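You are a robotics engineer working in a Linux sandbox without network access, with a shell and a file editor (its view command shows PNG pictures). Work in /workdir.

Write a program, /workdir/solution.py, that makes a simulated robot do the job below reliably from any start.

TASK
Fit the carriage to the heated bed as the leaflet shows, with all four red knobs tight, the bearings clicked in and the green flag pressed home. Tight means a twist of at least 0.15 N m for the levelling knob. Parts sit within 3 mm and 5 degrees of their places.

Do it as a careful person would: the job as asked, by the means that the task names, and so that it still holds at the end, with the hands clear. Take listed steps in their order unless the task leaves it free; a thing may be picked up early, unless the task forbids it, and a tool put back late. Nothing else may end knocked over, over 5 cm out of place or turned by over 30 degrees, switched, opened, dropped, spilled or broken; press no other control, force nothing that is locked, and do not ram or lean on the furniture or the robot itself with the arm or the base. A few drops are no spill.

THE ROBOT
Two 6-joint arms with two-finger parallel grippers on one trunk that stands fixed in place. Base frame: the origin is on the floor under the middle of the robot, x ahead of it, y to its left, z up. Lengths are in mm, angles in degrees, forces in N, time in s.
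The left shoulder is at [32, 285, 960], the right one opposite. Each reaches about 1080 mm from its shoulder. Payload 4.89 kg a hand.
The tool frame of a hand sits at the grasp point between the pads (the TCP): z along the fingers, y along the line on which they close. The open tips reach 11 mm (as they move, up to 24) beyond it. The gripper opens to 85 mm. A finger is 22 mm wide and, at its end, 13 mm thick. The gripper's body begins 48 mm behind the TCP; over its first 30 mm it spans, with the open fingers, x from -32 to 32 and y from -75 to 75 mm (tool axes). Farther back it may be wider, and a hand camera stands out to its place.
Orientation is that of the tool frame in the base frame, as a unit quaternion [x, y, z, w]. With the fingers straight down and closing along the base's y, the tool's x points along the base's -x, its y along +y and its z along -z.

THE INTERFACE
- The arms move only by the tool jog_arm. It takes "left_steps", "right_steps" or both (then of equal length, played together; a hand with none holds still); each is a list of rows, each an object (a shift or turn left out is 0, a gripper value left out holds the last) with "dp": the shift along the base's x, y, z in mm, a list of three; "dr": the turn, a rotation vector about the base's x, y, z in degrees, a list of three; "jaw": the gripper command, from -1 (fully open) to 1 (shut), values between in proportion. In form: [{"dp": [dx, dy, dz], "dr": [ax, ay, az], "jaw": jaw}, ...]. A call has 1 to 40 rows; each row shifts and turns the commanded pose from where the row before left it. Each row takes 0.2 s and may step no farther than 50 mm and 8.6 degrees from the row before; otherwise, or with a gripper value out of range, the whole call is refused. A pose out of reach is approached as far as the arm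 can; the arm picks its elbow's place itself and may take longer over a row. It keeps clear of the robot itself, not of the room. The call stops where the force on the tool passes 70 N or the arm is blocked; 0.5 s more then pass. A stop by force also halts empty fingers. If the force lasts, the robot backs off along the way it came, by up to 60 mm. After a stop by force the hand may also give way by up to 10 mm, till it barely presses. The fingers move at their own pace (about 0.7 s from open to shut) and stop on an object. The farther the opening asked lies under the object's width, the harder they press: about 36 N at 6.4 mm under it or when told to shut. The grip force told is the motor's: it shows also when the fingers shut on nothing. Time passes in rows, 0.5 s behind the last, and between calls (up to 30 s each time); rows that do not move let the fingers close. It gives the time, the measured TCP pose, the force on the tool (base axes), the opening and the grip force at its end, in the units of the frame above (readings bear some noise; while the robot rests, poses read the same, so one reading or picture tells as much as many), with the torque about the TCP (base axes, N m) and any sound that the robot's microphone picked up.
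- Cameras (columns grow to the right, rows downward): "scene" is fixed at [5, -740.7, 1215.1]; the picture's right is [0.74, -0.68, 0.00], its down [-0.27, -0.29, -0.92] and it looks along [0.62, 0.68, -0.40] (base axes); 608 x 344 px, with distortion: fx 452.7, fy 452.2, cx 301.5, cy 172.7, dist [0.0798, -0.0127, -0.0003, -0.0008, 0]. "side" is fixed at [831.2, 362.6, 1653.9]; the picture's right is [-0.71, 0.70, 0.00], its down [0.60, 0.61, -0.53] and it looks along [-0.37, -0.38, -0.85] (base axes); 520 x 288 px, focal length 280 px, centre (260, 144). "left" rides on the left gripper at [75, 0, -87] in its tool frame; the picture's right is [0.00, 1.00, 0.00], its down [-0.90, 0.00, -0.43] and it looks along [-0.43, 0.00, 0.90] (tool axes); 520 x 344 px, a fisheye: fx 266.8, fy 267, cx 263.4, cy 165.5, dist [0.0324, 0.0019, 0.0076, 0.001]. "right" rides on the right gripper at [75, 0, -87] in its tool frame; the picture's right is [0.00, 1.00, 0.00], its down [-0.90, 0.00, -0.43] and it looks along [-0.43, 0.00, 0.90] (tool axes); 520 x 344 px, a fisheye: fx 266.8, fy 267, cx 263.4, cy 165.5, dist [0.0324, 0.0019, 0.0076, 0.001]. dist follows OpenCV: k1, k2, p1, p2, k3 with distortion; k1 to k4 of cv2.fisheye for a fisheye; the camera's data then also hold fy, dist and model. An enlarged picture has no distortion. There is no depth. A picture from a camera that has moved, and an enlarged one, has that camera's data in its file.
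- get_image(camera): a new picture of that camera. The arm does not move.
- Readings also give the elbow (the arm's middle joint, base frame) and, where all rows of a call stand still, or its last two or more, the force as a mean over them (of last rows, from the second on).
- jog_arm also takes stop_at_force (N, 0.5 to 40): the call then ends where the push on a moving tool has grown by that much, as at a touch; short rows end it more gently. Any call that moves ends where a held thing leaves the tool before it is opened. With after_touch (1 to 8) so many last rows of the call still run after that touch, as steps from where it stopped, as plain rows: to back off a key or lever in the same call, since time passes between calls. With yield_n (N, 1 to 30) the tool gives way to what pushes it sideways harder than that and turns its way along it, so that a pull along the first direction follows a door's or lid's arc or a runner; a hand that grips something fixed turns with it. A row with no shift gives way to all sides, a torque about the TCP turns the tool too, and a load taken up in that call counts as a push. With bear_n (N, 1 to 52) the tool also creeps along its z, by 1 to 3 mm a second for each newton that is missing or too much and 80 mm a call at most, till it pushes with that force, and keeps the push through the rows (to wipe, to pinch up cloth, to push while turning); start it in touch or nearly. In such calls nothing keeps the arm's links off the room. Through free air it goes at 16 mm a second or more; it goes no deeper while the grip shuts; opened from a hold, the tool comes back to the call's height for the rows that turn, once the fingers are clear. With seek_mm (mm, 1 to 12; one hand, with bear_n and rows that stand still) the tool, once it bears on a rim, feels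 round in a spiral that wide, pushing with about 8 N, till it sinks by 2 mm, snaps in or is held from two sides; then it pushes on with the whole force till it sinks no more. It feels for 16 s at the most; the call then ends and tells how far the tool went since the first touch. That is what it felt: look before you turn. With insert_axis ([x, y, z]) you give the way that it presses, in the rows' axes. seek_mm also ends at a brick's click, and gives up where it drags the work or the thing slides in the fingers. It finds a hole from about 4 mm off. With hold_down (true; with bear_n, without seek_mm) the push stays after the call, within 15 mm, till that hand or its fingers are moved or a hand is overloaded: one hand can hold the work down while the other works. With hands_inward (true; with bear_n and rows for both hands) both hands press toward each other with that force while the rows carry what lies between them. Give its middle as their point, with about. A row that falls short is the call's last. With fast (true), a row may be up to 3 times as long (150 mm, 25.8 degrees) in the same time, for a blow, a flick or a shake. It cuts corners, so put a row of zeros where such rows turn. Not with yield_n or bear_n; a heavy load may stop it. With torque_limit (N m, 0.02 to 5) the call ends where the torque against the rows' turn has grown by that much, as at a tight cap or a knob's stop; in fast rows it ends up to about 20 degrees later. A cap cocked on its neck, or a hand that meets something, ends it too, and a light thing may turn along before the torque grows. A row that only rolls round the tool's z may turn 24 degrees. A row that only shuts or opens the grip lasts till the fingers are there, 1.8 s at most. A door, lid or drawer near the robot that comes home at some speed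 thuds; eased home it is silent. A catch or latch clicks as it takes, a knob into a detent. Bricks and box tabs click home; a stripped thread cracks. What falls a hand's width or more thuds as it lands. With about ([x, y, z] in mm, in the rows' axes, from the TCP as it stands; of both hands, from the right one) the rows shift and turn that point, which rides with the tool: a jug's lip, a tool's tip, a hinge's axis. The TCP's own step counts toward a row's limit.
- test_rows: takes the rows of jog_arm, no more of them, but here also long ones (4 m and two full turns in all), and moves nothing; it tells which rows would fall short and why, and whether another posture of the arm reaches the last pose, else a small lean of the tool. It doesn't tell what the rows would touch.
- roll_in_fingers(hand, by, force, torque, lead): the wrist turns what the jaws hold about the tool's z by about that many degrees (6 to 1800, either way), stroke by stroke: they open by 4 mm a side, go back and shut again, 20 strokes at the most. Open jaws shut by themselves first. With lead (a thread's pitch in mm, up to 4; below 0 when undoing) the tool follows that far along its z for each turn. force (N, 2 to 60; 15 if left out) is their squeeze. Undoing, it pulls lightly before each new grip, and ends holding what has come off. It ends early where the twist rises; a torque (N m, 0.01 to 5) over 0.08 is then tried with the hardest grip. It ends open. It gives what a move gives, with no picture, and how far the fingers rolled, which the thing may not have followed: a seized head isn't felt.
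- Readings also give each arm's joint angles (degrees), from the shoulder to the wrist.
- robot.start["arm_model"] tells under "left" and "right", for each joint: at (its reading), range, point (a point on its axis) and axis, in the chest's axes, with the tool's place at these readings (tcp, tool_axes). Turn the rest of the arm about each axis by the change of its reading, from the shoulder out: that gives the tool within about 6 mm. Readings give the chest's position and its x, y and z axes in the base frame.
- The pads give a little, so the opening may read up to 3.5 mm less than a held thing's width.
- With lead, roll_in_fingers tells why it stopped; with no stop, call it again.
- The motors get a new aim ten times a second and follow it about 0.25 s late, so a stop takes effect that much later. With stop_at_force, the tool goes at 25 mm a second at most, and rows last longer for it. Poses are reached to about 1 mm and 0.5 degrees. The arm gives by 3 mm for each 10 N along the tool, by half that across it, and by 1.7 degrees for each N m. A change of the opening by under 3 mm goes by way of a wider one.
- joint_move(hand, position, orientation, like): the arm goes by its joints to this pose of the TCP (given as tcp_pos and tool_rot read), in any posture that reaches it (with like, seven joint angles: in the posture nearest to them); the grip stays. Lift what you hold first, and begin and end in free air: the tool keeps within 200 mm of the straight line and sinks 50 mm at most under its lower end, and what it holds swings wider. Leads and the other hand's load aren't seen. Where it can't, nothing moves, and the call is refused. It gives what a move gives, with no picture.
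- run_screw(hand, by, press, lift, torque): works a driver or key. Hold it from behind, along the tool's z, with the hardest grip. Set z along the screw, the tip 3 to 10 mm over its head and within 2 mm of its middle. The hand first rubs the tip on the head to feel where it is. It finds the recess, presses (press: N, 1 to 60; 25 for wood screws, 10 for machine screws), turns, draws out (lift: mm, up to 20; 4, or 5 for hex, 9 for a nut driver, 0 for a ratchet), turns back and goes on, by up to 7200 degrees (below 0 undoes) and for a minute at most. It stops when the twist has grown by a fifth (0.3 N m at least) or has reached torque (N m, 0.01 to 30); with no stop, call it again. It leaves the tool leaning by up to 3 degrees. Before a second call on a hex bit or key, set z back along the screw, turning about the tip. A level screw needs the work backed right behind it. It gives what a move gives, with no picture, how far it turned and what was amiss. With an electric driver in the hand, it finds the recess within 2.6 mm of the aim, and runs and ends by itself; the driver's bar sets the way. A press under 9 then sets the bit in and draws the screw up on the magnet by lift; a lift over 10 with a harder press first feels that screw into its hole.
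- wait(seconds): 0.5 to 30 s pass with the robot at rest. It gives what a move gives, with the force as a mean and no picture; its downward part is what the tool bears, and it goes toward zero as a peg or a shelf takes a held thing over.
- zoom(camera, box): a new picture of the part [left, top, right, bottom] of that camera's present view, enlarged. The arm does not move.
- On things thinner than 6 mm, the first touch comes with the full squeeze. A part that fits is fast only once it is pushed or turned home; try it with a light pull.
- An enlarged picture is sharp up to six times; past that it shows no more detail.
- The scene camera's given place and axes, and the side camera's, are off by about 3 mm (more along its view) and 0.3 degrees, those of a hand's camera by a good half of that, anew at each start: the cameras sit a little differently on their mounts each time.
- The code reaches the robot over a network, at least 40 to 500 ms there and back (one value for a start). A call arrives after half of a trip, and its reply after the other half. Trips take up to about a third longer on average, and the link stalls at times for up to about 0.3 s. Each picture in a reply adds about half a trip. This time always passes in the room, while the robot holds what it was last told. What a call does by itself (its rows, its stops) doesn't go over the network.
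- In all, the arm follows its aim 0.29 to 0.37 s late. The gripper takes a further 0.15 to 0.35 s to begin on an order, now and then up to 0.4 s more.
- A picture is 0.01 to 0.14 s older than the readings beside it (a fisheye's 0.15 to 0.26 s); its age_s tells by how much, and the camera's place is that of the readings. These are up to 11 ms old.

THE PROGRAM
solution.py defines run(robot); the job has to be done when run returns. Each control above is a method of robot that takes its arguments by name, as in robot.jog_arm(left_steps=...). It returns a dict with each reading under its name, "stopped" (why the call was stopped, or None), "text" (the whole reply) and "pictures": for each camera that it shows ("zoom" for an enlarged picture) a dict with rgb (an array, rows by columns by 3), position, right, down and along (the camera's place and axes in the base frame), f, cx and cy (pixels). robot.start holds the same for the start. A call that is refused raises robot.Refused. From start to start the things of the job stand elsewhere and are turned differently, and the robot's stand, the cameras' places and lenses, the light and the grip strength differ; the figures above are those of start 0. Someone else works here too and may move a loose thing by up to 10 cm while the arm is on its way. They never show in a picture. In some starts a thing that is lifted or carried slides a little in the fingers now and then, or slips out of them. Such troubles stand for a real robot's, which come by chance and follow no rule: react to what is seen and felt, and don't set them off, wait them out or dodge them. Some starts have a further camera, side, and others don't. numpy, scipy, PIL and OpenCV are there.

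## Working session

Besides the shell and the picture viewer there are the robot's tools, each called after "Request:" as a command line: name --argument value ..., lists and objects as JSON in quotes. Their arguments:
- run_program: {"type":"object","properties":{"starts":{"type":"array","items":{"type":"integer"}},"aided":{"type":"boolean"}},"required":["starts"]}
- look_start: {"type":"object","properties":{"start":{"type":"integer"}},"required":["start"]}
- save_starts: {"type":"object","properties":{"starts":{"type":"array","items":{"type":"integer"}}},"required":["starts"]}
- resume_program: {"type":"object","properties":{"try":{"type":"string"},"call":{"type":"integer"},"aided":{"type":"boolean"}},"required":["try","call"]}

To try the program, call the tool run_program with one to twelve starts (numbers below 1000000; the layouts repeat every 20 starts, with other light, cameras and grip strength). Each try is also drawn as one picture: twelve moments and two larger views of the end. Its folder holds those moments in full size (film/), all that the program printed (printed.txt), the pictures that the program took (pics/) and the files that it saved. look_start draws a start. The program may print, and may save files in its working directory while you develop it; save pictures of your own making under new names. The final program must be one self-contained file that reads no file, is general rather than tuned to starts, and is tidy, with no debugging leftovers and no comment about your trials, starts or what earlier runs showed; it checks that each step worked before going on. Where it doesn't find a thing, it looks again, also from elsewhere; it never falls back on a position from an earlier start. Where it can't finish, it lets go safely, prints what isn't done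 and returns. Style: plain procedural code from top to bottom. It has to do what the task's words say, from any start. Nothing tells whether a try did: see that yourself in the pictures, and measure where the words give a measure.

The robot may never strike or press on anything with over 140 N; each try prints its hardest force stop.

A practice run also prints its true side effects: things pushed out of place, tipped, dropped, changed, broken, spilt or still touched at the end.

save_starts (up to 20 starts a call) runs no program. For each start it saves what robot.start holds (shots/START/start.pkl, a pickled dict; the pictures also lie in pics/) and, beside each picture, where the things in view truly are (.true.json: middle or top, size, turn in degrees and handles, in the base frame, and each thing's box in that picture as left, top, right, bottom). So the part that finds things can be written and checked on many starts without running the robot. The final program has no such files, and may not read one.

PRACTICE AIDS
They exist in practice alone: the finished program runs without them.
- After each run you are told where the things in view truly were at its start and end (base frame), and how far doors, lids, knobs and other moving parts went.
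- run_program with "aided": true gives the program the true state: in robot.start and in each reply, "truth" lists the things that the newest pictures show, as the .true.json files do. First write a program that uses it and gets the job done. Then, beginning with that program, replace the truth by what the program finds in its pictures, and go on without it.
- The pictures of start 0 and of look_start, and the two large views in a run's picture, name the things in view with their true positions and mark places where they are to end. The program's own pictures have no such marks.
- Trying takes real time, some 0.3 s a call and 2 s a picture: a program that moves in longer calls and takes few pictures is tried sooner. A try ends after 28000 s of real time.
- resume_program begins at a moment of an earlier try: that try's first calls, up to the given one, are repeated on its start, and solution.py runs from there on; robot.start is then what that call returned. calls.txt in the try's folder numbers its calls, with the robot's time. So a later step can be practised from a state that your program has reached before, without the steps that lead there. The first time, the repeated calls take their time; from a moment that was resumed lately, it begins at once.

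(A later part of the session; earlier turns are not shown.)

```bash
cd /workdir; cat dev/p7_fit.py
```

```text
# ---------------------------------------------------------------- fitting the parts

# the part, what it is fitted to, and its seat there
STEPS = [
    ("strain relief", "bed", upright(-69, 79, 6)),
    ("short spacer", "bed", upright(*STUDS[0], 17)),
    *[("long spacer", "bed", upright(*stud, 15)) for stud in STUDS[1:]],
    ("carriage", "bed", upright(0, 0, 24)),
    *[("knob", "bed", upright(*STUDS[k], 33.5)) for k in (0, 2, 1, 3)],
    *[("bearing", "carriage", upright(*at, 13.2) @ LYING) for at in CRADLES],
    ("flag", "carriage", upright(*SOCKET, 4.6)),
]

# how high over its seat a part first meets what it goes onto, how high it stays when it is pushed on,
# how much higher than that it may seem to stay, and the push
FITS = {
    "strain relief": (36, 0, 4, 8),
    "short spacer": (32, 0, 4, 8),
    "long spacer": (36, 0, 4, 8),
    "carriage": (18, 0, 4, 10),
    "knob": (14, 4.7, 6.3, 8),
    "bearing": (5.5, 0, 1.5, 5),
    "flag": (8.4, 0, 6.3, 17),
}

# the parts that hold fast to their seats, and up to what height over them: there they must never be pulled at
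CATCHES = {"knob": 8, "bearing": 1.5, "flag": 6}

# the twist (N m) that a knob has to take; well over the 0.15 asked, as the reading is noisy
TIGHT = 0.28


def fitted_shapes(but=None):
    return shapes_of((thing for thing in things if thing["kind"] in COUNTS), but)


def measure_base(robot, hand, base, point, carried):
    """The bed can shift a little in its blocks, and the carriage with it: measure it anew from where the hand is."""
    picture = take_picture(robot, hand, point, 115 if base["kind"] == "bed" else 50)
    shape, others = SHAPES[base["kind"]], [carried, *fitted_shapes(base)]
    pose = best_pose(shape, [base["pose"]], picture, (2, 2, 0), 0.5, others=others)
    pose, share = fit(shape, pose, [picture], (0.5, 0.5, 0.01, 0.005, 0.005, 0.1), others=others)
    if share > 0.5:
        base["pose"] = pose


def line_up(robot, load, base, seat, rise):
    """Bring the load over its seat and measure it there. Returns the tool's goal; None if the load is lost or awry."""
    kind, hand = load["kind"], load["hand"]
    for _ in range(4):
        seats = like_seats(kind, base["pose"] @ seat)
        chosen = plan_release(hand, kind, load["held"], load["width"], seats, obstacles())[1]
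        if chosen is None:
            return None
        over, chosen = shifted(chosen @ inv(unspun(kind, load["held"])), (0, 0, rise + 10)), inv(base["pose"]) @ chosen
        if travel(robot, hand, over, load):
            jog(robot, hand, [{}] * 4)
        held = between_fingers(picture_of(robot, hand, kind, tool(hand) @ load["held"]), load) if holds(load) else None
        if held is None:
            return None
        load["held"] = held
        if tuple(seat[:2, 3]) not in STUDS:
            measure_base(robot, hand, base, place(base["pose"], seat[:3, 3]), (SHAPES[kind], tool(hand) @ held))
        goal = base["pose"] @ chosen @ inv(unspun(kind, held))
        if norm(goal[:2, 3] - tool(hand)[:2, 3]) < 4.5 and norm(turn_between(goal, tool(hand))) < 5:
            return goal
    return None


def clicks():
    """How many parts are clicked in: each snaps as its catch takes it, and pops as it comes out of it."""
    return sum(sound.count("snap") - sound.count("pop") for sound in sounds)


def insert(robot, load, base, seat):
    """Push the load onto its seat, feeling round for the way in if it stays on top. False if it won't go on or is lost.

    A bearing that stays on an end wall of its cradle is tried a little farther along.
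    """
    kind, hand = load["kind"], load["hand"]
    meets, stays, slack, force = FITS[kind]
    for along in (0, 1.3, -1.3, 2.6, -2.6) if kind == "bearing" else (0, 0, 0):
        goal = line_up(robot, load, base, shifted(seat, (along, 0, stays)), meets - stays)
        if goal is None:
            return False
        over = shifted(goal, (0, 0, meets - stays + 2.5))
        settle(robot, hand, over, 0.25)
        before = clicks()
        gap = push_down(robot, hand, goal, force)
        if gap > slack and holds(load) and clicks() <= before:
            spiral = 3 if kind == "bearing" else 4
            jog(robot, hand, [{}] * 3, bear_n=min(10, force + 3), seek_mm=spiral, insert_axis=[0, 0, -1])
            aim[hand] = tool(hand)
            gap = push_down(robot, hand, goal, max(3, force - now[hand + "_contact_force"][2]))
        if gap < slack or clicks() > before or not holds(load):
            return holds(load)
        move(robot, hand, shifted(aim[hand], (0, 0, over[2, 3] + 4 - aim[hand][2, 3])), pace=3)
    return False


def roll(robot, hand, step, count, sink=0.0, **options):
    """Turn the hand about the vertical in count steps. Returns why it was stopped, if it was."""
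    aim[hand] = nudged(aim[hand], np.array([0, 0, -sink, 0, 0, step]) * count, np.eye(3))
    return jog(robot, hand, [{"dp": [0, 0, -sink], "dr": [0, 0, step]}] * count + [{}, {}], **options)


def handiest(robot, poses):
    """The hand that gets to one of the poses best, and that pose. The other hand makes way."""
    options = [(reach_cost(hand, pose) + norm(tool(hand)[:3, 3] - pose[:3, 3]) / 200, hand, pose)
               for hand in HANDS for pose in poses]
    _, hand, pose = min(options, key=first)
    use(robot, hand)
    return hand, pose


def tighten(robot, seat):
    """Screw down the knob that sits over this seat, stroke by stroke. True once it takes the twist."""
    middle = seat[:3, 3] + (0, 0, tip_length(40) - 2.5)
    hand = handiest(robot, [pointing(middle, yaw) for yaw in (0, 120, 240)])[0]
    start = pointing(middle, 150 - wrist_turn(hand, pointing(middle, 0)))
    set_opening(robot, hand, 49)
    travel(robot, hand, pointing(middle + (0, 0, 20), tool_yaw(aim[hand])))
    tight, gripped = False, True
    for _ in range(14):
        back = wrist_turn(hand, start) - wrist_turn(hand, aim[hand])
        count = math.ceil(abs(back) / 23.9 + 0.01)
        roll(robot, hand, back / count, count)
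        move(robot, hand, start, pace=5, stop_at_force=8)
        settle(robot, hand, start, 0.5)
        set_opening(robot, hand, 0)
        gripped = abs(opening(hand) - 39.3) < 2.6
        if gripped and roll(robot, hand, -16, 18, 0.06, torque_limit=0.15):
            for _ in range(8):
                tight = abs(now[hand + "_moment"][2]) >= TIGHT
                if tight or wrist_turn(hand, aim[hand]) < -160:
                    break
                roll(robot, hand, -3, 1)
        set_opening(robot, hand, 49)
        aim[hand] = tool(hand)
        move(robot, hand, pointing(middle + (0, 0, 20), tool_yaw(aim[hand])), pace=15)
        if tight or not gripped:
            break
    return tight


def press_home(robot, kind, seat):
    """Press on the part with the shut fingertips. True if they find its top as high as it is when it is home."""
    top = np.r_[seat[:2, 3], top_of(kind, seat) + tip_length(0)]
    lengthwise = heading(seat[:3, 2 if kind == "bearing" else 1])
    hand, goal = handiest(robot, [pointing(top, lengthwise + turn) for turn in (90, -90)])
    set_opening(robot, hand, 0)
    if travel(robot, hand, shifted(goal, (0, 0, 14))):
        return False
    gap = push_down(robot, hand, goal, max(12, FITS[kind][3] + 4))
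    move(robot, hand, shifted(aim[hand], (0, 0, 30)), pace=10)
    return -2.5 < gap < 1.5


def click_in(robot, kind, seat):
    """Press the part home. True if it and the bearings before it are then clicked in.

    A part that has come out of its catch still lies on its seat: only the sounds tell, and a new press mends it.
    """
    if not press_home(robot, kind, seat):
        return False
    fitted = [{"kind": kind, "pose": seat}] + known("bearing")
    for thing in 2 * fitted:
        if clicks() < len(fitted):
            press_home(robot, thing["kind"], thing["pose"])
    return clicks() >= len(fitted)


def seen_on_seat(robot, hand, kind, seat):
    """Where a picture shows the part on its seat; None if it isn't home."""
    shape, others, size = SHAPES[kind], [(SHAPES["bed"], known("bed")[0]["pose"]), *fitted_shapes()], radius_of(kind)
    for yaws in (None, bed_yaws(), bed_yaws()[1:]):
        pictures = (look_down(robot, [hand], middle_of(kind, seat), 160 + 1.2 * size, size + 10, yaws, [30]) if yaws
                    else [picture_of(robot, hand, kind, seat)])
        for picture in pictures:
            pose = best_pose(shape, [seat], picture, (2.5, 2.5, 0), 0.5, others=others)
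            pose, share = fit(shape, pose, [picture], (0.5, 0.5, 0.01, 0.005, 0.005, 1), others=others)
            if share * max(0.75, colour_share(picture, kind, pose)) > 0.48:
                return pose
    return None


def make_fast(robot, part, seat):
    """Tighten or press home a part that sits on its seat. Returns its pose if it then holds."""
    kind = part["kind"]
    seat = shifted(seat, (part["pose"][:3, 3] - seat[:3, 3]) * (1, 1, 0))
    return seat if (tighten(robot, seat) if kind == "knob" else click_in(robot, kind, seat)) else None


def look_closely(robot, part):
    """Measure the part from near by. A round part that lies is seen best along its axis."""
    point, size, yaws = middle_of(part["kind"], part["pose"]), radius_of(part["kind"]), bed_yaws()
    if part["kind"] in ROUND and abs(part["pose"][2, 2]) < 0.7:
        along = heading(part["pose"][:3, 2])
        yaws = sorted([along, along + 180], key=lambda yaw: abs(wrap(yaw - yaws[0]))) + [along + 90, along - 90]
    pictures = look_down(robot, hands_for(point), point, 160 + 1.2 * size, 1.1 * size + 28, yaws, (0, 30))
    return bool(pictures) and locate(part, pictures[::-1])


def try_part(robot, part, base, seat):
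    """Measure the part, take it and fit it. Returns its pose if that worked; if not, the part tells where it was left.

    A part that can't be taken in a way that suits its seat is moved to a free spot, and turned over if need be.
    """
    kind, load, direct = part["kind"], None, False
    if look_closely(robot, part):
        off = inv(base["pose"] @ seat) @ part["pose"]
        shift = (part["pose"] - base["pose"] @ seat)[:3, 3]
        aligned = (abs(off[2, 2]) if kind == "bearing" else off[2, 2]) > 0.97
        if aligned and norm(shift[:2]) < 4 and shift[2] < CATCHES.get(kind, -math.inf):
            return make_fast(robot, part, base["pose"] @ seat)
        load = plan_grasp(part, like_seats(kind, base["pose"] @ shifted(seat, (0, 0, FITS[kind][1]))))
        direct = load is not None
        for seats in [] if direct else bench_seats(part):
            load = load or plan_grasp(part, seats)
    if not load:
        misses.append((kind, middle_of(kind, part["pose"])[:2]))
        return None
    hand = load["hand"]
    if not pick_up(robot, part, load):
        fumbles.append(load["pose"])
        return None
    inserted = direct and insert(robot, load, base, seat)
    part["pose"] = tool(hand) @ load["held"]
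    if inserted:
        let_go(robot, load)
        if kind in CATCHES:
            return make_fast(robot, part, base["pose"] @ seat)
        return seen_on_seat(robot, hand, kind, base["pose"] @ seat)
    if opening(hand) > 3:
        set_down(robot, part, load)
    return None


def fit_part(robot, kind, base, seat):
    """Fetch a part of this kind and fit it; after a mishap, find it again and start over."""
    near = base["pose"][:3, 3]
    for _ in range(15):
        look_for(robot, kind, near)
        if not likely(kind):
            break
        part = max(likely(kind), key=lambda part: min(part["score"], 0.3) - norm(part["pose"][:3, 3] - near) / 5000)
        pose = try_part(robot, part, base, seat)
        forget(part)
        if pose is not None:
            things.append({"kind": kind, "pose": pose})
            return True
        near = np.r_[part["pose"][:2, 3], known("bench")[0]["pose"][2, 3]]
        look_at(robot, near)
    return False


def prepare(robot):
    """Find the bed and what stands round it, and tune both arms to it. Returns what is amiss, if anything."""
    if not find_bed(robot):
        return "the heated bed was not found"
    find_fixtures(robot, ["leaflet"])
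    for hand in HANDS[::-1]:
        bed = calibrate(robot, hand)
        bed = calibrate(robot, hand) if bed is None else bed
        if bed is None:
            return "the heated bed could not be measured"
        if hand == "right":
            for kind in ("bench", "bed"):
                known(kind)[0]["pose"] = bed
        offset[hand] = known("bed")[0]["pose"] @ inv(bed)
        aim[hand] = offset[hand] @ aim[hand]
    find_fixtures(robot, ["leaflet", "rest"])
    for point in bench_points():
        look_at(robot, point)
    return None


def let_go_safely(robot):
    """Lower what a hand still holds till it touches, open the fingers and lift the hands clear."""
    for hand in HANDS:
        aim[hand] = tool(hand)
        if now[hand + "_finger_force"] > 5 and opening(hand) > 3:
            move(robot, hand, shifted(aim[hand], (0, 0, BENCH_GUESS - aim[hand][2, 3])), pace=1.5, stop_at_force=4)
            set_opening(robot, hand, opening(hand) + 6)
        move(robot, hand, shifted(aim[hand], (0, 0, 50)), pace=10)


def run(robot):
    note(robot.start)
    for hand in HANDS:
        offset[hand], mount[hand], bias[hand] = np.eye(4), np.eye(4), np.zeros(6)
        aim[hand], lens[hand], arm[hand] = tool(hand), robot.start["pictures"][hand], robot.start["arm_model"][hand]
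    todo = list(STEPS)
    try:
        amiss = prepare(robot)
        while todo and not amiss:
            kind, base, seat = todo[0]
            if fit_part(robot, kind, known(base)[0], seat):
                todo.pop(0)
            else:
                amiss = f"the {kind} could not be fitted"
    except robot.Refused as refusal:
        amiss = f"the robot refused a call ({refusal})"
        let_go_safely(robot)
    for hand in HANDS:
        travel(robot, hand, rest_pose(hand))
    if amiss:
        print(f"Not done: {amiss}. Still to be fitted: {', '.join(step[0] for step in todo)}.")
    else:
        print("All parts are fitted.")
```

```bash
cd /workdir; cat dev/p5_move.py
```

```text
# ---------------------------------------------------------------- moving among the things

COUNTS = {"carriage": 1, "knob": 4, "strain relief": 1, "long spacer": 3, "flag": 1, "short spacer": 1, "bearing": 3}


def known(kind):
    return [thing for thing in things if thing["kind"] == kind]


def likely(kind):
    """The most likely loose parts of this kind, as many as are still to be fitted."""
    ranked = sorted((part for part in parts if part["kind"] == kind), key=lambda part: -part["score"])
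    return ranked[:COUNTS[kind] - len(known(kind))]


def shapes_of(chosen, but=None):
    return [(SHAPES[thing["kind"]], thing["pose"]) for thing in chosen if thing is not but]


def obstacles(but=None):
    return shapes_of(sum(map(likely, COUNTS), things), but)


@functools.cache
def hand_balls(width):
    """Balls (x, y, z, radius) in the tool frame that stand for the hand at this opening."""
    tip = tip_length(width)
    balls = [(x, a * (width / 2 + y), tip - back, 0) for a in SIGNS
             for back, half, thick in ((0, 11, 13), (9, 11, 13), (18, 11, 15), (27, 13, 20), (36, 13, 25), (48, 19, 30))
             for x in np.linspace(-half, half, 7) for y in np.linspace(0, thick, 4)]
    balls += [(x, y, z, 8) for x in (-32, 0, 32) for y in np.linspace(-67, 67, 7) for z in (-56, -75)]
    return np.array(balls + [(0, 0, z, 50) for z in (-120, -160, -200)] + [(75, 0, -100, 35), (0, 0, -242, 70)])


def clearance(hand, pose, width, others, load=None):
    """How near the hand, its wrist and its load come to the others, up to 25 mm. A gap over a top counts fourfold."""
    balls = hand_balls(round(width))
    points = [place(pose, balls[:, :3]), wrist_joints(hand, pose)[1]]
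    if load:
        points.append(place(pose @ load["held"], SHAPES[load["kind"]]["edges"][::3, :3]))
    points = np.vstack(points)
    radii = np.r_[balls[:, 3], 65, 65, np.zeros(len(points) - len(balls) - 2)]
    least = 25.0
    for shape, other in others:
        local = (points - other[:3, 3]) @ other[:3, :3]
        near = np.maximum(shape["bounds"][0] - local, local - shape["bounds"][1]).max(1) - radii < least
        if near.any():
            planes = shape["solids"].transpose(1, 0, 2)
            weights = np.where(planes[..., :3] @ other[2, :3] > 0.95, 4, 1)[..., None]
            gaps = (planes[..., :3] @ local[near].T - planes[..., 3:] - radii[near]) * weights
            least = min(least, gaps.max(0).min())
    return least


def travel(robot, hand, goal, load=None):
    """Go up, across and down to the goal, as low as the things allow. Returns why the move was stopped, if it was."""
    start = aim[hand] = tool(hand)
    others = obstacles() + [(SHAPES["bench"], shifted(bench["pose"], (0, 0, 25))) for bench in known("bench")]
    best = (math.inf, [])
    for rise, detour in itertools.product((0, 15, 30, 50, 80, 120, 170, 230, 290, 360), (0, 150)):
        height = min(start[2, 3], goal[2, 3]) + rise
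        way = [shifted(pose, (0, 0, max(0, height - pose[2, 3]))) for pose in (start, goal)]
        if detour:
            path = poses_between(hand, *way, 20)
            halfway = path[len(path) // 2]
            way.insert(1, shifted(halfway, (detour * np.sign(550 - halfway[0, 3]), 0, 0)))
        poses = [pose for a, b in zip(way, way[1:]) for pose in poses_between(hand, a, b, 20)]
        gaps = [clearance(hand, shifted(pose, (0, 0, -5)), opening(hand), others, load) for pose in poses]
        beyond = sum(max(0, -5 - reach_left(hand, pose)) for pose in poses)
        best = min(best, (sum(max(0, 12 - gap) for gap in gaps) + 0.1 * beyond, way), key=first)
        if best[0] == 0:
            break
    return move(robot, hand, *best[1], goal)


def rest_pose(hand):
    return pointing((330, 620 if hand == "left" else -620, 1090), 0)


def use(robot, hand):
    """Take the other hand out of this one's way."""
    for other in HANDS:
        if other != hand and norm(aim[other][:3, 3] - rest_pose(other)[:3, 3]) > 20:
            travel(robot, other, rest_pose(other))


def usable(hand, pose):
    return reach_left(hand, pose) > 0 and clearance(hand, shifted(pose, (0, 0, -15)), 85, obstacles()) > 20


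def look_from(robot, hand, pose, point, half):
    """Take a picture of the point from this pose, with the fingers open. None if the hand doesn't get there."""
    use(robot, hand)
    if travel(robot, hand, pose):
        return None
    if opening(hand) < 80:
        set_opening(robot, hand, 85)
    return take_picture(robot, hand, point, half)


def look_down(robot, hands, point, height, half, yaws=(0, 90, -90, 180), slants=(0,)):
    """Take pictures of the point at these slants from above. The hands lean as little as their reach allows."""
    tips = [upright(0, 0, 0, way)[:3, 0] * size for size in range(8, 49, 8) for way in range(0, 360, 45)]
    for tip, hand, yaw in itertools.product([np.zeros(3)] + tips, hands, yaws):
        across, distance = upright(0, 0, 0, yaw)[:3, 1], height / math.cos(math.radians(min(30, norm(tip))))
        poses = [viewing(point, distance, yaw, tip + (12 - slant / 2) * across, 13.5 - slant / 2) for slant in slants]
        if all(usable(hand, pose) for pose in poses):
            pictures = [look_from(robot, hand, pose, point, half) for pose in poses]
            return pictures if None not in pictures else []
    return []


# ---------------------------------------------------------------- the survey

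BENCH_GUESS = 740.0


def bed_yaws():
    return [heading(known("bed")[0]["pose"][:3, 1]) + turn for turn in (0, 90, -90, 180)]


def hands_for(point):
    return HANDS if point[1] > -100 else HANDS[::-1]


def bed_in(picture):
    """The bed's pose, from two opposite blue corner blocks and the orange outline; None if it isn't there."""
    eye, poses = picture["pose"][:3, 3], []
    for a, b in itertools.combinations(spots(picture, "blue", 10, BENCH_GUESS), 2):
        ratio = 287 / norm(a - b)
        if 0.85 < ratio < 1.15:
            middle = eye + ratio * ((a + b) / 2 - eye) - (0, 0, 6)
            orange = cv2.blur(colour_mask(picture, "orange").astype(np.float32), (9, 9))
            marked = outline((-92, -46), (64, 97), 6, 2)[None, :, :3]
            pose = max((upright(*middle, heading(b - a) + 45 + 90 * k) for k in range(4)),
                       key=lambda pose: sample(orange, project(picture, place(pose, marked))).mean())
            poses += [pose @ upright(0, 0, 0, turn) for turn in (-1.5, 0, 1.5)]
    if poses:
        pose = best_pose(SHAPES["bed"], poses, picture, (9, 9, 18), 1.5, picture["pose"][:3, :3])
        pose, share = fit(SHAPES["bed"], pose, [picture], (5, 5, 10, 0.01, 0.01, 3), reaches=(1.0, 0.6, 0.4))
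        if share > 0.6:
            return pose
    return None


def find_bed(robot):
    for x, y in ((500, 50), (500, -150), (550, 300), (350, 0), (700, 0)):
        point = np.array([x, y, BENCH_GUESS])
        for bed in map(bed_in, look_down(robot, hands_for(point), point, 500, 330)):
            if bed is not None:
                things.extend({"kind": kind, "pose": bed} for kind in ("bench", "next workplace", "bed"))
                return True
    return False


def find_fixture(picture, kind, x):
    """The pose of the leaflet or the bearing rest, if the picture shows it near this x of the bed."""
    bed, shape = known("bed")[0]["pose"], SHAPES[kind]
    at, radii = ((x, 260, 0), (200, 90, 0)) if kind == "leaflet" else ((x - 50, 180, 0), (200, 70, 0))
    poses = [bed @ upright(*at, yaw) for yaw in np.arange(-21, 22, 1.5)]
    pose = best_pose(shape, poses, picture, radii, 4, bed[:3, :3])
    poses = [pose @ upright(0, 0, 0, yaw) for yaw in (-1, -0.5, 0, 0.5, 1)]
    pose = best_pose(shape, poses, picture, (12, 5, 0), 1.3, bed[:3, :3])
    pose, share = fit(shape, pose, [picture], ON_BENCH, reaches=(0.6, 0.4))
    return pose if share > 0.5 else None


def find_fixtures(robot, missing):
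    """The leaflet and the bearing rest stand behind the bed; the hands have to keep clear of them."""
    for x in (0, -200, 200):
        point = place(known("bed")[0]["pose"], (x, 230, 0))
        pictures = look_down(robot, hands_for(point), point, 520, 340, bed_yaws()) if missing else []
        for picture, kind in itertools.product(pictures, missing):
            pose = find_fixture(picture, kind, x)
            if pose is not None:
                things[:] = [thing for thing in things if thing["kind"] != kind] + [{"kind": kind, "pose": pose}]
                missing.remove(kind)


def calibrate(robot, hand):
    """Look at the bed from several sides, to learn where it is for this hand and how the camera sits on its mount."""
    bed = known("bed")[0]["pose"]
    middle, corner = place(bed, (0, 0, 6)), place(bed, (-69, 80, 6))
    yaw = azimuth(hand, middle)
    across = upright(0, 0, 0, yaw)[:3, 1]
    pictures = []
    for point, distance, turn, tip, above_axis, half in ((middle, 300, 0, -10, 15, 125), (middle, 300, 80, 0, 15, 125),
                                                         (corner, 190, 80, 0, 0, 42), (corner, 190, -80, 0, 0, 42),
                                                         (corner, 190, 0, 0, 0, 42), (corner, 210, 0, 25, 5, 42)):
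        pose = viewing(point, distance, yaw + turn, -tip * across, above_axis)
        picture = usable(hand, pose) and look_from(robot, hand, pose, point, half)
        if picture:
            pictures.append(picture)
    if len(pictures) < 3:
        return None
    remove_bias(hand, pictures)
    bed, share = fit_camera(hand, bed, pictures)
    return bed if share > 0.8 else None


def ground_under(picture, point):
    """Where a part that shows at this point rests: on the fitted carriage if that is behind it, else on the bench."""
    pixel, level = project(picture, point), known("bench")[0]["pose"][2, 3]
    for carriage in known("carriage"):
        if hidden(on_level(picture, [pixel], level), picture["pose"][:3, 3], SHAPES["carriage"], carriage["pose"])[0]:
            level = carriage["pose"][2, 3] + 4
    return np.r_[on_level(picture, pixel, level + 8)[:2], level]


def is_fitted(picture, kind, pose):
    """Whether what the picture shows at this pose is a part of this kind that is already in its place."""
    beyond = on_level(picture, [project(picture, middle_of(kind, pose))], BENCH_GUESS - 20)
    return any(hidden(beyond, picture["pose"][:3, 3], SHAPES[kind], thing["pose"])[0] for thing in known(kind))


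def note_part(picture, kind, point):
    """Match a part of this kind near the point, and note it unless a better match is known there."""
    ground, reach = ground_under(picture, point), 20 if kind in ("bearing", "carriage") else 8
    score, pose = max(resting_matches(picture, kind, ground, reach, max(1.5, radius_of(kind) / 35)), key=first)
    telltale = LOOKS[kind][0] in ("red", "yellow", "green")
    if score < (0.02 if telltale else 0.12) or is_fitted(picture, kind, pose):
        return
    share, pose = agreement([picture], kind, pose, ON_BENCH)
    middle = middle_of(kind, pose)
    score = max(score * share / max(0.01, likeness(picture, kind, pose)), 0.15 * telltale)
    score *= 0.4 ** sum(miss == kind and norm(at - middle[:2]) < 12 for miss, at in misses)
    if kind == "bearing" and abs(place(inv(known("bed")[0]["pose"]), middle)[:2]).max() < 100:
        score *= 0.5
    rivals = [part for part in parts
              if part["kind"] == kind and norm(middle_of(kind, part["pose"]) - middle) < max(14, 0.6 * radius_of(kind))]
    if score > max([0.05] + [part["score"] for part in rivals]):
        forget(*rivals)
        parts.append({"kind": kind, "pose": pose, "score": score})


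def take_stock(picture):
    """Replace what is known of the loose parts in this picture by what it shows."""
    bed, eye = known("bed")[0]["pose"], picture["pose"][:3, 3]
    forget(*[part for part in parts
             if in_view(picture, project(picture, edge_points(part["kind"], part["pose"])), 20).all()])
    for kind in (kind for kind in COUNTS if len(known(kind)) < COUNTS[kind]):
        colour, _, spread, _ = LOOKS[kind]
        points = spots(picture, colour, spread, bed[2, 3] + 8)
        points = points[(abs(place(inv(bed), points)[:, :2] - (-40, 170)) < (440, 350)).all(1)]
        for shape, pose in [picture["hand"]] + shapes_of(known("leaflet") + known(kind)):
            points = points[~hidden(points, eye, shape, pose)]
        for point in points:
            note_part(picture, kind, point)


def forget(*gone):
    parts[:] = [part for part in parts if not any(part is other for other in gone)]


def look_at(robot, point, height=400):
    for picture in look_down(robot, hands_for(point), point, height, 0.44 * height, bed_yaws()):
        take_stock(picture)


def bench_points(shift=0):
    return [place(known("bed")[0]["pose"], (x + shift, y + shift, 0))
            for x, y in ((-270, -30), (-270, 220), (0, 220), (0, -30), (270, -30), (270, 220))]


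def look_for(robot, kind, near):
    """Look the bench over, beginning near the point, till a part of this kind is known."""
    for shift, height in ((0, 400), (50, 330), (-50, 360)):
        for point in sorted(bench_points(shift), key=lambda point: norm(point - near)):
            if any(part["score"] > (0.1 if shift else 0.14) for part in likely(kind)):
                return
            look_at(robot, point, height)


def locate(part, pictures):
    """Measure a part in a picture from aside and one from above. False if it isn't there."""
    kind, matches = part["kind"], []
    ground = ground_under(pictures[0], middle_of(kind, part["pose"]))
    grain = max(1.0, radius_of(kind) / 50)
    restings = [pose for score, pose in resting_matches(pictures[0], kind, ground, 16, grain) if score > 0.03]
    for resting in restings:
        raised = raised_match(pictures, kind, resting)
        level = np.r_[(raised[1] - resting)[:3, 3], turn_between(resting, raised[1])] * (1, 1, 0, 0, 0, 1)
        flats = [agreement(pictures, kind, nudged(resting, step, np.eye(3)), ON_BENCH) for step in (0 * level, level)]
        flat = max(((share * (0.6 if sticks_in(kind, pose) else 1), pose) for share, pose in flats), key=first)
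        higher = top_of(kind, raised[1]) - top_of(kind, resting) > 2.5
        matches.append(raised if higher and raised[0] > flat[0] + 0.08 else flat)
    if all(share < 0.55 for share, _ in matches):
        steep = [raised_match(pictures, kind, resting, steep=True) for resting in restings]
        matches += [(share - 0.1, pose) for share, pose in steep]
    share, pose = max(matches, key=first, default=(0, None))
    if share < 0.3 or any(is_fitted(picture, kind, pose) for picture in pictures):
        return False
    part["pose"] = pose
    return True


def free_spot(part):
    """The nearest point of the bench with room all round for the part and the fingers."""
    bed, room = known("bed")[0]["pose"], radius_of(part["kind"]) + 32
    points = [place(bed, (x, y, 0)) for x in range(-320, 301, 20) for y in range(-70, 171, 20)]
    for point in sorted(points, key=lambda point: norm(point - part["pose"][:3, 3])):
        probes = point + np.vstack([ring(0, 0, 2, radius, 24)[:, :3] for radius in np.arange(0, room, 8.0)])
        if not any(hidden(probes, point + (0, 0, 2000), *other).any() for other in obstacles(part)):
            return point
    return np.r_[middle_of(part["kind"], part["pose"])[:2], bed[2, 3]]
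```

```bash
cd /workdir; cat dev/p1_geom.py dev/p2_fit.py
```

```text
"""Fit the carriage to the heated bed, in the order of the leaflet.

Every part has a small edge model. The models are fitted to enlarged pictures of the hand cameras:
on the bench before a grasp, in the fingers before a fit, and on the bed after it.
Lengths are in mm, angles in degrees, forces in N. Poses are 4 x 4 matrices.
"""
import functools
import itertools
import math

import cv2
import numpy as np
from numpy.linalg import inv, norm
from scipy.spatial.transform import Rotation


# ---------------------------------------------------------------- poses

def frame(at=(0, 0, 0), turn=(0, 0, 0)):
    pose = np.eye(4)
    pose[:3, :3] = cv2.Rodrigues(np.radians(np.array(turn, float)))[0]
    pose[:3, 3] = at
    return pose


def upright(x, y, z, yaw=0.0):
    return frame((x, y, z), (0, 0, yaw))


def place(pose, points):
    return np.asarray(points, float) @ pose[:3, :3].T + pose[:3, 3]


def shifted(pose, by):
    return frame(by) @ pose


def nudged(pose, step, axes):
    """The pose shifted by step[:3] and turned by step[3:] about its own origin, both along the given axes."""
    out = frame(turn=axes @ step[3:]) @ pose
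    out[:3, 3] = pose[:3, 3] + axes @ step[:3]
    return out


def turn_between(a, b):
    return np.degrees(Rotation.from_matrix(b[:3, :3] @ a[:3, :3].T).as_rotvec())


def first(pair):
    return pair[0]


def wrap(angle):
    return (angle + 180) % 360 - 180


def heading(vector):
    return math.degrees(math.atan2(vector[1], vector[0]))


# ---------------------------------------------------------------- models of the things
# An edge sample is a point and a direction. A solid is a list of planes that bound it.

def line(a, b, gap):
    a, b = np.array(a, float), np.array(b, float)
    count = max(2, round(norm(b - a) / gap))
    points = a + np.outer((np.arange(count) + 0.5) / count, b - a)
    return np.c_[points, np.tile((b - a) / norm(b - a), (count, 1))]


def outline(xs, ys, z, gap):
    corners = [(xs[0], ys[0], z), (xs[1], ys[0], z), (xs[1], ys[1], z), (xs[0], ys[1], z)]
    return np.vstack([line(corners[i - 1], corners[i], gap) for i in range(4)])


def ring(x, y, z, radius, count=16):
    a = np.linspace(0, 2 * np.pi, count, endpoint=False)
    return np.c_[x + radius * np.cos(a), y + radius * np.sin(a), z + 0 * a, -np.sin(a), np.cos(a), 0 * a]


def model(edges=(), planes=(), bounds=(), drums=()):
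    """Edge samples, at most one solid (filled up to 14 planes), two points that bound it, and its cylinders."""
    return {"edges": np.vstack([np.zeros((0, 6)), *edges]),
            "solids": np.resize(np.array(planes, float), (min(1, len(planes)), 14, 4)),
            "bounds": np.array(bounds, float).reshape(-1, 3), "drums": list(drums)}


def marks(*edges):
    return model(edges)


def box(xs, ys, zs, gap=None):
    """A box; without a gap between edge samples it only hides and obstructs."""
    xs, ys = sorted(xs), sorted(ys)
    edges = []
    if gap:
        edges += [outline(xs, ys, z, gap) for z in zs]
        edges += [line((x, y, zs[0]), (x, y, zs[1]), gap) for x in xs for y in ys if zs[1] - zs[0] > gap]
    planes = np.c_[np.vstack([np.eye(3), -np.eye(3)]), [xs[1], ys[1], zs[1], -xs[0], -ys[0], -zs[0]]]
    return model(edges, planes, list(zip(xs, ys, zs)))


def drum(x, y, zs, radius, count=0):
    """A cylinder along z, with so many edge samples on each rim."""
    a = np.arange(12) * np.pi / 6
    sides = np.c_[np.cos(a), np.sin(a), 0 * a, 0.965 * radius + x * np.cos(a) + y * np.sin(a)]
    planes = np.vstack([sides, (0, 0, 1, zs[1]), (0, 0, -1, -zs[0])])
    bounds = [(x - radius, y - radius, zs[0]), (x + radius, y + radius, zs[1])]
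    return model([ring(x, y, z, radius, count) for z in zs], planes, bounds, [(x, y, zs, radius)] if count else [])


def joined(*shapes):
    whole = {key: np.vstack([shape[key] for shape in shapes]) for key in ("edges", "solids", "bounds")}
    return {**whole, "drums": [d for shape in shapes for d in shape["drums"]],
            "bounds": np.array([whole["bounds"].min(0), whole["bounds"].max(0)])}


def cradle(x, y, z, gap):
    """The four claws and two end walls that hold a bearing."""
    claws = [box((x + 14 * a, x + 26 * a), (y + 7.85 * b, y + 10.9 * b), (z, z + 11.6), gap)
             for a in SIGNS for b in SIGNS]
    walls = [box((x + 23 * a, x + 26 * a), (y - 8, y + 8), (z, z + 6)) for a in SIGNS]
    return joined(*claws, *walls)


def spacer(height):
    ends = [ring(0, 0, z, 2.7, 12) for z in (0, height)]
    return joined(drum(0, 0, (-height / 2, height / 2), 8, 32), marks(*[e - (0, 0, height / 2, 0, 0, 0) for e in ends]))


def knob_rim(z, radius):
    """The rim of a knob has 14 lobes."""
    corners = [(r * math.cos(a), r * math.sin(a), z) for k in range(14)
               for r, share in ((radius - 1.8, 0), (radius, 0.33), (radius, 0.67))
               for a in [2 * math.pi * (k + share) / 14]]
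    return np.vstack([line(corners[i - 1], corners[i], 9) for i in range(len(corners))])


def leaflet():
    """An A3 sheet with printed frames that leans back on a prop. Its origin is the middle of its foot."""
    sheet = frame(turn=(63.5, 0, 0))
    edges = np.vstack([outline((-210, 210), (3, 297), 0, 6), outline((-199, 199), (11, 102), 0, 6),
                       line((0, 11, 0), (0, 190, 0), 4)])
    edges = edges[edges[:, 1] < 190]
    edges = np.c_[place(sheet, edges[:, :3]), place(sheet, edges[:, 3:])]
    planes = [(*sheet[:3, 2], 0), (0, 0.975, 0.222, 190), (1, 0, 0, 210), (-1, 0, 0, 210),
              (0, 0, 1, 266), (0, 0, -1, 0)]
    return model([edges], planes, [(-210, 0, 0), (210, 195, 266)])


SIGNS = (-1, 1)
STUDS = [(-78, 78), (78, 78), (78, -78), (-78, -78)]
CRADLES = [(32, 34), (-32, 34), (0, -34)]
SOCKET = (-50, -22)
STUD_TOP = 42

SHAPES = {
    "bed": joined(
        box((-100, 100), (-100, 100), (0, 6)),
        marks(*[line((-70, 99.8 * a, 6), (70, 99.8 * a, 6), 6) for a in SIGNS],
              *[line((99.8 * a, -70, 6), (99.8 * a, 70, 6), 6) for a in SIGNS],
              outline((-93, -44.8), (62.85, 98.5), 6, 2), outline((-90.57, -47.23), (65.28, 96.07), 6, 2)),
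        *[drum(x, y, (6, STUD_TOP), 2) for x, y in STUDS], drum(-57, 73, (6, 13.5), 2),
        *[box((72.1 * a, 112.4 * a), (100.8 * b, 112.4 * b), (0, 6)) for a in SIGNS for b in SIGNS],
        *[box((100.8 * a, 112.4 * a), (72.1 * b, 100.8 * b), (0, 6)) for a in SIGNS for b in SIGNS]),
    "strain relief": joined(
        box((-21, 21), (-13, 13), (0, 4), 2), box((3, 6), (-1, 13), (4, 16), 2), box((18, 21), (-1, 13), (4, 16), 2),
        marks(ring(-9, -1, 4, 2.45), ring(12, -6, 4, 2.45))),
    "short spacer": spacer(14),
    "long spacer": spacer(18),
    "carriage": joined(
        box((-65.8, 65.8), (-49.8, 49.8), (0, 4), 8),
        *[box((65.8 * a, 89.7 * a), (-88.6, 88.6), (0, 4), 8) for a in SIGNS],
        box((-17.9, 17.9), (-6.9, 6.9), (4, 21.8), 4), box((-55.2, -44.8), (-31.2, -12.8), (4, 13), 3),
        *[cradle(x, y, 4, 6) for x, y in CRADLES],
        *[box((x - 26, x + 26), (y - 10.9, y + 10.9), (4, 4.6)) for x, y in CRADLES],
        *[drum(24 * a, 0, (4, 7), 3.5) for a in SIGNS],
        marks(*[ring(x, y, 4, 2.6, 12) for x, y in STUDS],
              *[line((x - 14, y + 10.9 * b, 4.6), (x + 14, y + 10.9 * b, 4.6), 4) for x, y in CRADLES for b in SIGNS])),
    "knob": joined(
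        drum(0, 0, (-5, 5.5), 19.8),
        marks(knob_rim(5.5, 19.55), knob_rim(-5, 20), *[ring(0, 0, 5.5 * a, 2.25, 12) for a in SIGNS])),
    "bearing": joined(
        drum(0, 0, (-22, 22), 7.5, 28),
        marks(*[ring(0, 0, z * a, radius, 28) for a in SIGNS for z, radius in ((17.5, 7.5), (22.5, 6.3))])),
    "flag": joined(
        box((-2, 2), (-6, 6), (0, 9), 1.5), box((-5, 5), (-9, 9), (9, 22.5), 1.5),
        box((-1, 1), (-9, 9), (22.5, 36), 1.5)),
    "rest": joined(
        box((-145, 145), (-22, 22), (0, 6), 6), *[cradle(x, 0, 6, 6) for x in (-104, -28, 48)],
        box((114.5, 125.5), (-9.5, 9.5), (6, 15), 4)),
    "leaflet": leaflet(),
    "next workplace": box((-1200, -450), (200, 500), (0, 266)),
    "bench": box((-2000, 2000), (-2000, 2000), (-100, 0)),
}


# ---------------------------------------------------------------- fitting models to pictures

def project(picture, points):
    local = (points - picture["pose"][:3, 3]) @ picture["pose"][:3, :3]
    return picture["centre"] + picture["f"] * local[..., :2] / np.maximum(local[..., 2:], 1e-3)


def on_level(picture, pixels, z):
    """Where the rays of these pixels meet the level plane at height z."""
    flat = (np.asarray(pixels, float) - picture["centre"]) / picture["f"]
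    rays = np.concatenate([flat, np.ones_like(flat[..., :1])], -1) @ picture["pose"][:3, :3].T
    eye = picture["pose"][:3, 3]
    return eye + rays * (z - eye[2]) / rays[..., 2:]


def sample(image, pixels):
    pixels = pixels.astype(np.float32)
    return cv2.remap(image, pixels[..., 0], pixels[..., 1], cv2.INTER_LINEAR, borderMode=cv2.BORDER_REPLICATE)


def in_view(picture, pixels, border=4):
    return ((pixels > border) & (pixels < np.array(picture["rgb"].shape[1::-1]) - 1 - border)).all(-1)


def hidden(points, eye, shape, pose):
    """Which of the points the shape hides from the eye."""
    back, planes = inv(pose), shape["solids"].transpose(1, 0, 2).astype(np.float32)
    outside = planes[..., :3] @ place(back, points).T.astype(np.float32) - planes[..., 3:] + 0.08
    rate = planes[..., :3] @ place(back, eye)[:, None].astype(np.float32) - planes[..., 3:] + 0.08 - outside
    share = -outside / np.where(rate == 0, 1e-9, rate)
    return (np.where(rate < 0, share, 0).max(0, initial=0) < np.where(rate > 0, share, 1).min(0, initial=1)).any(0)


def seen_edges(shape, pose, picture, others=(), most=1000):
    """The model's edge samples that the picture can show; others are (shape, pose) pairs that may hide them."""
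    eye = picture["pose"][:3, 3]
    own_eye = place(inv(pose), eye)
    edges = [shape["edges"]]
    for x, y, zs, radius in shape["drums"]:
        towards = math.atan2(own_eye[1] - y, own_eye[0] - x)
        spread = math.acos(min(1, radius / max(1e-6, math.hypot(own_eye[0] - x, own_eye[1] - y))))
        for a in (towards - spread, towards + spread):
            foot = (x + radius * math.cos(a), y + radius * math.sin(a))
            edges.append(line((*foot, zs[0]), (*foot, zs[1]), 1.5))
    edges = np.vstack(edges)
    edges = edges[np.linspace(0, len(edges) - 1, min(most, len(edges))).astype(int)]
    points = place(pose, edges[:, :3])
    rays = edges[:, :3] - own_eye
    keep = in_view(picture, project(picture, points)) & (abs((rays * edges[:, 3:]).sum(1)) < 0.98 * norm(rays, axis=1))
    for other in [(shape, pose), picture["hand"], *others]:
        keep[keep] = ~hidden(points[keep], eye, *other)
    return edges[keep]


def edge_pixels(picture, pose, edges):
    """Pixel and unit normal of each edge sample."""
    pixels = project(picture, place(pose, edges[:, :3]))
    along = project(picture, place(pose, edges[:, :3] + 0.2 * edges[:, 3:])) - pixels
    along /= norm(along, axis=1, keepdims=True) + 1e-9
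    return pixels, along[:, ::-1] * (-1, 1)


def pixels_per_mm(picture, point):
    return picture["f"] / max(20.0, (point - picture["pose"][:3, 3]) @ picture["pose"][:3, 2])


def match_edges(picture, pose, edges, reach):
    """For each sample the picture's best edge within reach (pixels) along its normal, and whether there is one."""
    pixels, normals = edge_pixels(picture, pose, edges)
    steps = np.arange(-math.ceil(reach) - 1, math.ceil(reach) + 1.01, 0.5)
    across = pixels[:, None] + steps[:, None] * normals[:, None]
    profile = sum(sample(picture["tone"], across + k * normals[:, None, ::-1] * (1, -1)) for k in (-2, 0, 2)) / 3
    slope = norm(profile[:, 2:] - profile[:, :-2], axis=2)
    inner = slope[:, 1:-1]
    peaks = inner * (inner >= slope[:, 2:]) * (inner > slope[:, :-2])
    best = (np.sqrt(peaks) * np.exp(-0.5 * (steps[2:-2] / (0.8 * reach)) ** 2)).argmax(1)
    before, top, after = (slope[np.arange(len(edges)), best + k] for k in range(3))
    offset = steps[best + 2] + 0.25 * (before - after) / np.minimum(before - 2 * top + after, -1e-6)
    return pixels + offset[:, None] * normals, normals, peaks[np.arange(len(edges)), best] > 0.03


def robust_step(errors, give, drawn, width):
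    """Solve for the unknowns of errors(unknowns); each has a prior of spread give, already drawn by so much."""
    count = len(give)
    start = errors(np.zeros(count))
    slopes = np.stack([(errors(0.01 * unit) - start) / 0.01 for unit in np.eye(count)], 1)
    step = np.zeros(count)
    for _ in range(6):
        weights = 4 / (1 + ((start + slopes @ step) / width) ** 2) ** 2
        step = np.linalg.solve(slopes.T @ (weights[:, None] * slopes) + np.diag(1 / give ** 2),
                               -slopes.T @ (weights * start) - drawn / give ** 2)
    return step


def fit(shape, pose, pictures, give, axes=np.eye(3), others=(), reaches=(0.8, 0.5, 0.4)):
    """Refine a pose, and tell the share of edges found. give is how freely it may shift and turn along the axes."""
    give = np.array(give, float)
    drawn = np.zeros(6)
    for reach in reaches:
        found, total = [], 0
        for picture in pictures:
            edges = seen_edges(shape, pose, picture, others)
            total += len(edges)
            if len(edges):
                scale = pixels_per_mm(picture, place(pose, edges[:, :3].mean(0)))
                unit = max(scale, 4.0)
                pixels, normals, good = match_edges(picture, pose, edges, reach * unit)
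                found.append((picture, edges[good, :3], pixels[good], normals[good] / unit))
        if sum(len(item[1]) for item in found) < 12:
            return pose, 0.0

        def errors(step):
            moved = nudged(pose, step, axes)
            return np.concatenate([((project(p, place(moved, points)) - pixels) * normals).sum(1)
                                   for p, points, pixels, normals in found])

        step = robust_step(errors, give, drawn, reach / 2)
        share = (abs(errors(step)) < 0.3).sum() / total
        pose, drawn = nudged(pose, step, axes), drawn + step
    return pose, share


def edge_maps(picture, shrink, widen):
    """How clearly an edge with each of 12 normals passes near each pixel of the shrunken picture."""
    if (shrink, widen) not in picture["maps"]:
        tone = cv2.resize(picture["tone"], None, fx=1 / shrink, fy=1 / shrink, interpolation=cv2.INTER_AREA)
        gx, gy = (cv2.Sobel(tone, cv2.CV_32F, *order, scale=0.125) for order in ((1, 0), (0, 1)))
        slopes = [norm(gx * math.cos(a) + gy * math.sin(a), axis=2) for a in np.arange(12) * np.pi / 12]
        clear = [cv2.dilate(np.maximum(slopes[k] - 1.5 * slopes[k - 6], 0), np.ones((widen, widen))) for k in range(12)]
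        picture["maps"][shrink, widen] = np.pad(np.stack([c / (c + 0.05) for c in clear]), ((0, 0), (1, 1), (1, 1)))
    return picture["maps"][shrink, widen]


def edge_scores(shape, pose, picture, shifts, grain, others):
    """How clearly the picture shows the shape's edges at the pose, for each of the shifts."""
    edges = seen_edges(shape, pose, picture, others, 120)
    if len(edges) < 12:
        return np.zeros(len(shifts))
    scale = pixels_per_mm(picture, pose[:3, 3])
    shrink = max(1, round(0.6 * scale))
    maps = edge_maps(picture, shrink, 1 + 2 * int(grain * scale / shrink / 2))
    normals = edge_pixels(picture, pose, edges)[1]
    layer = np.rint(np.arctan2(normals[:, 1], normals[:, 0]) * 12 / np.pi).astype(np.int32) % 12
    local = place(inv(picture["pose"]) @ pose, edges[:, :3]).astype(np.float32)
    shifts = (shifts @ picture["pose"][:3, :3]).astype(np.float32)
    zoom = np.float32(picture["f"] / shrink) / np.maximum(local[:, 2] + shifts[:, 2:], 1)
    column, row = (((local[:, k] + shifts[:, k:k + 1]) * zoom + np.float32((picture["centre"][k] + 0.5) / shrink + 1))
                   .clip(0, maps.shape[2 - k] - 1).astype(np.int32) for k in (0, 1))
    return maps.take((layer * maps.shape[1] + row) * maps.shape[2] + column).mean(1)


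def search(shape, poses, pictures, radii, grain=0.7, axes=np.eye(3), others=()):
    """Try the poses, each shifted by up to radii along the axes. Returns (score, pose) pairs, the best first."""
    steps = [grain * np.arange(-int(radius / grain), int(radius / grain) + 1) for radius in radii]
    shifts = np.stack(np.meshgrid(*steps), -1).reshape(-1, 3) @ axes.T
    results = []
    for pose in poses:
        scores = np.mean([edge_scores(shape, pose, picture, shifts, grain, others) for picture in pictures], 0)
        results.append((float(scores.max()), shifted(pose, shifts[scores.argmax()]) if scores.any() else pose))
    return sorted(results, key=lambda result: -result[0])


def best_pose(shape, poses, picture, radii, grain, axes=np.eye(3), others=()):
    return search(shape, poses, [picture], radii, grain, axes, others)[0][1]
```

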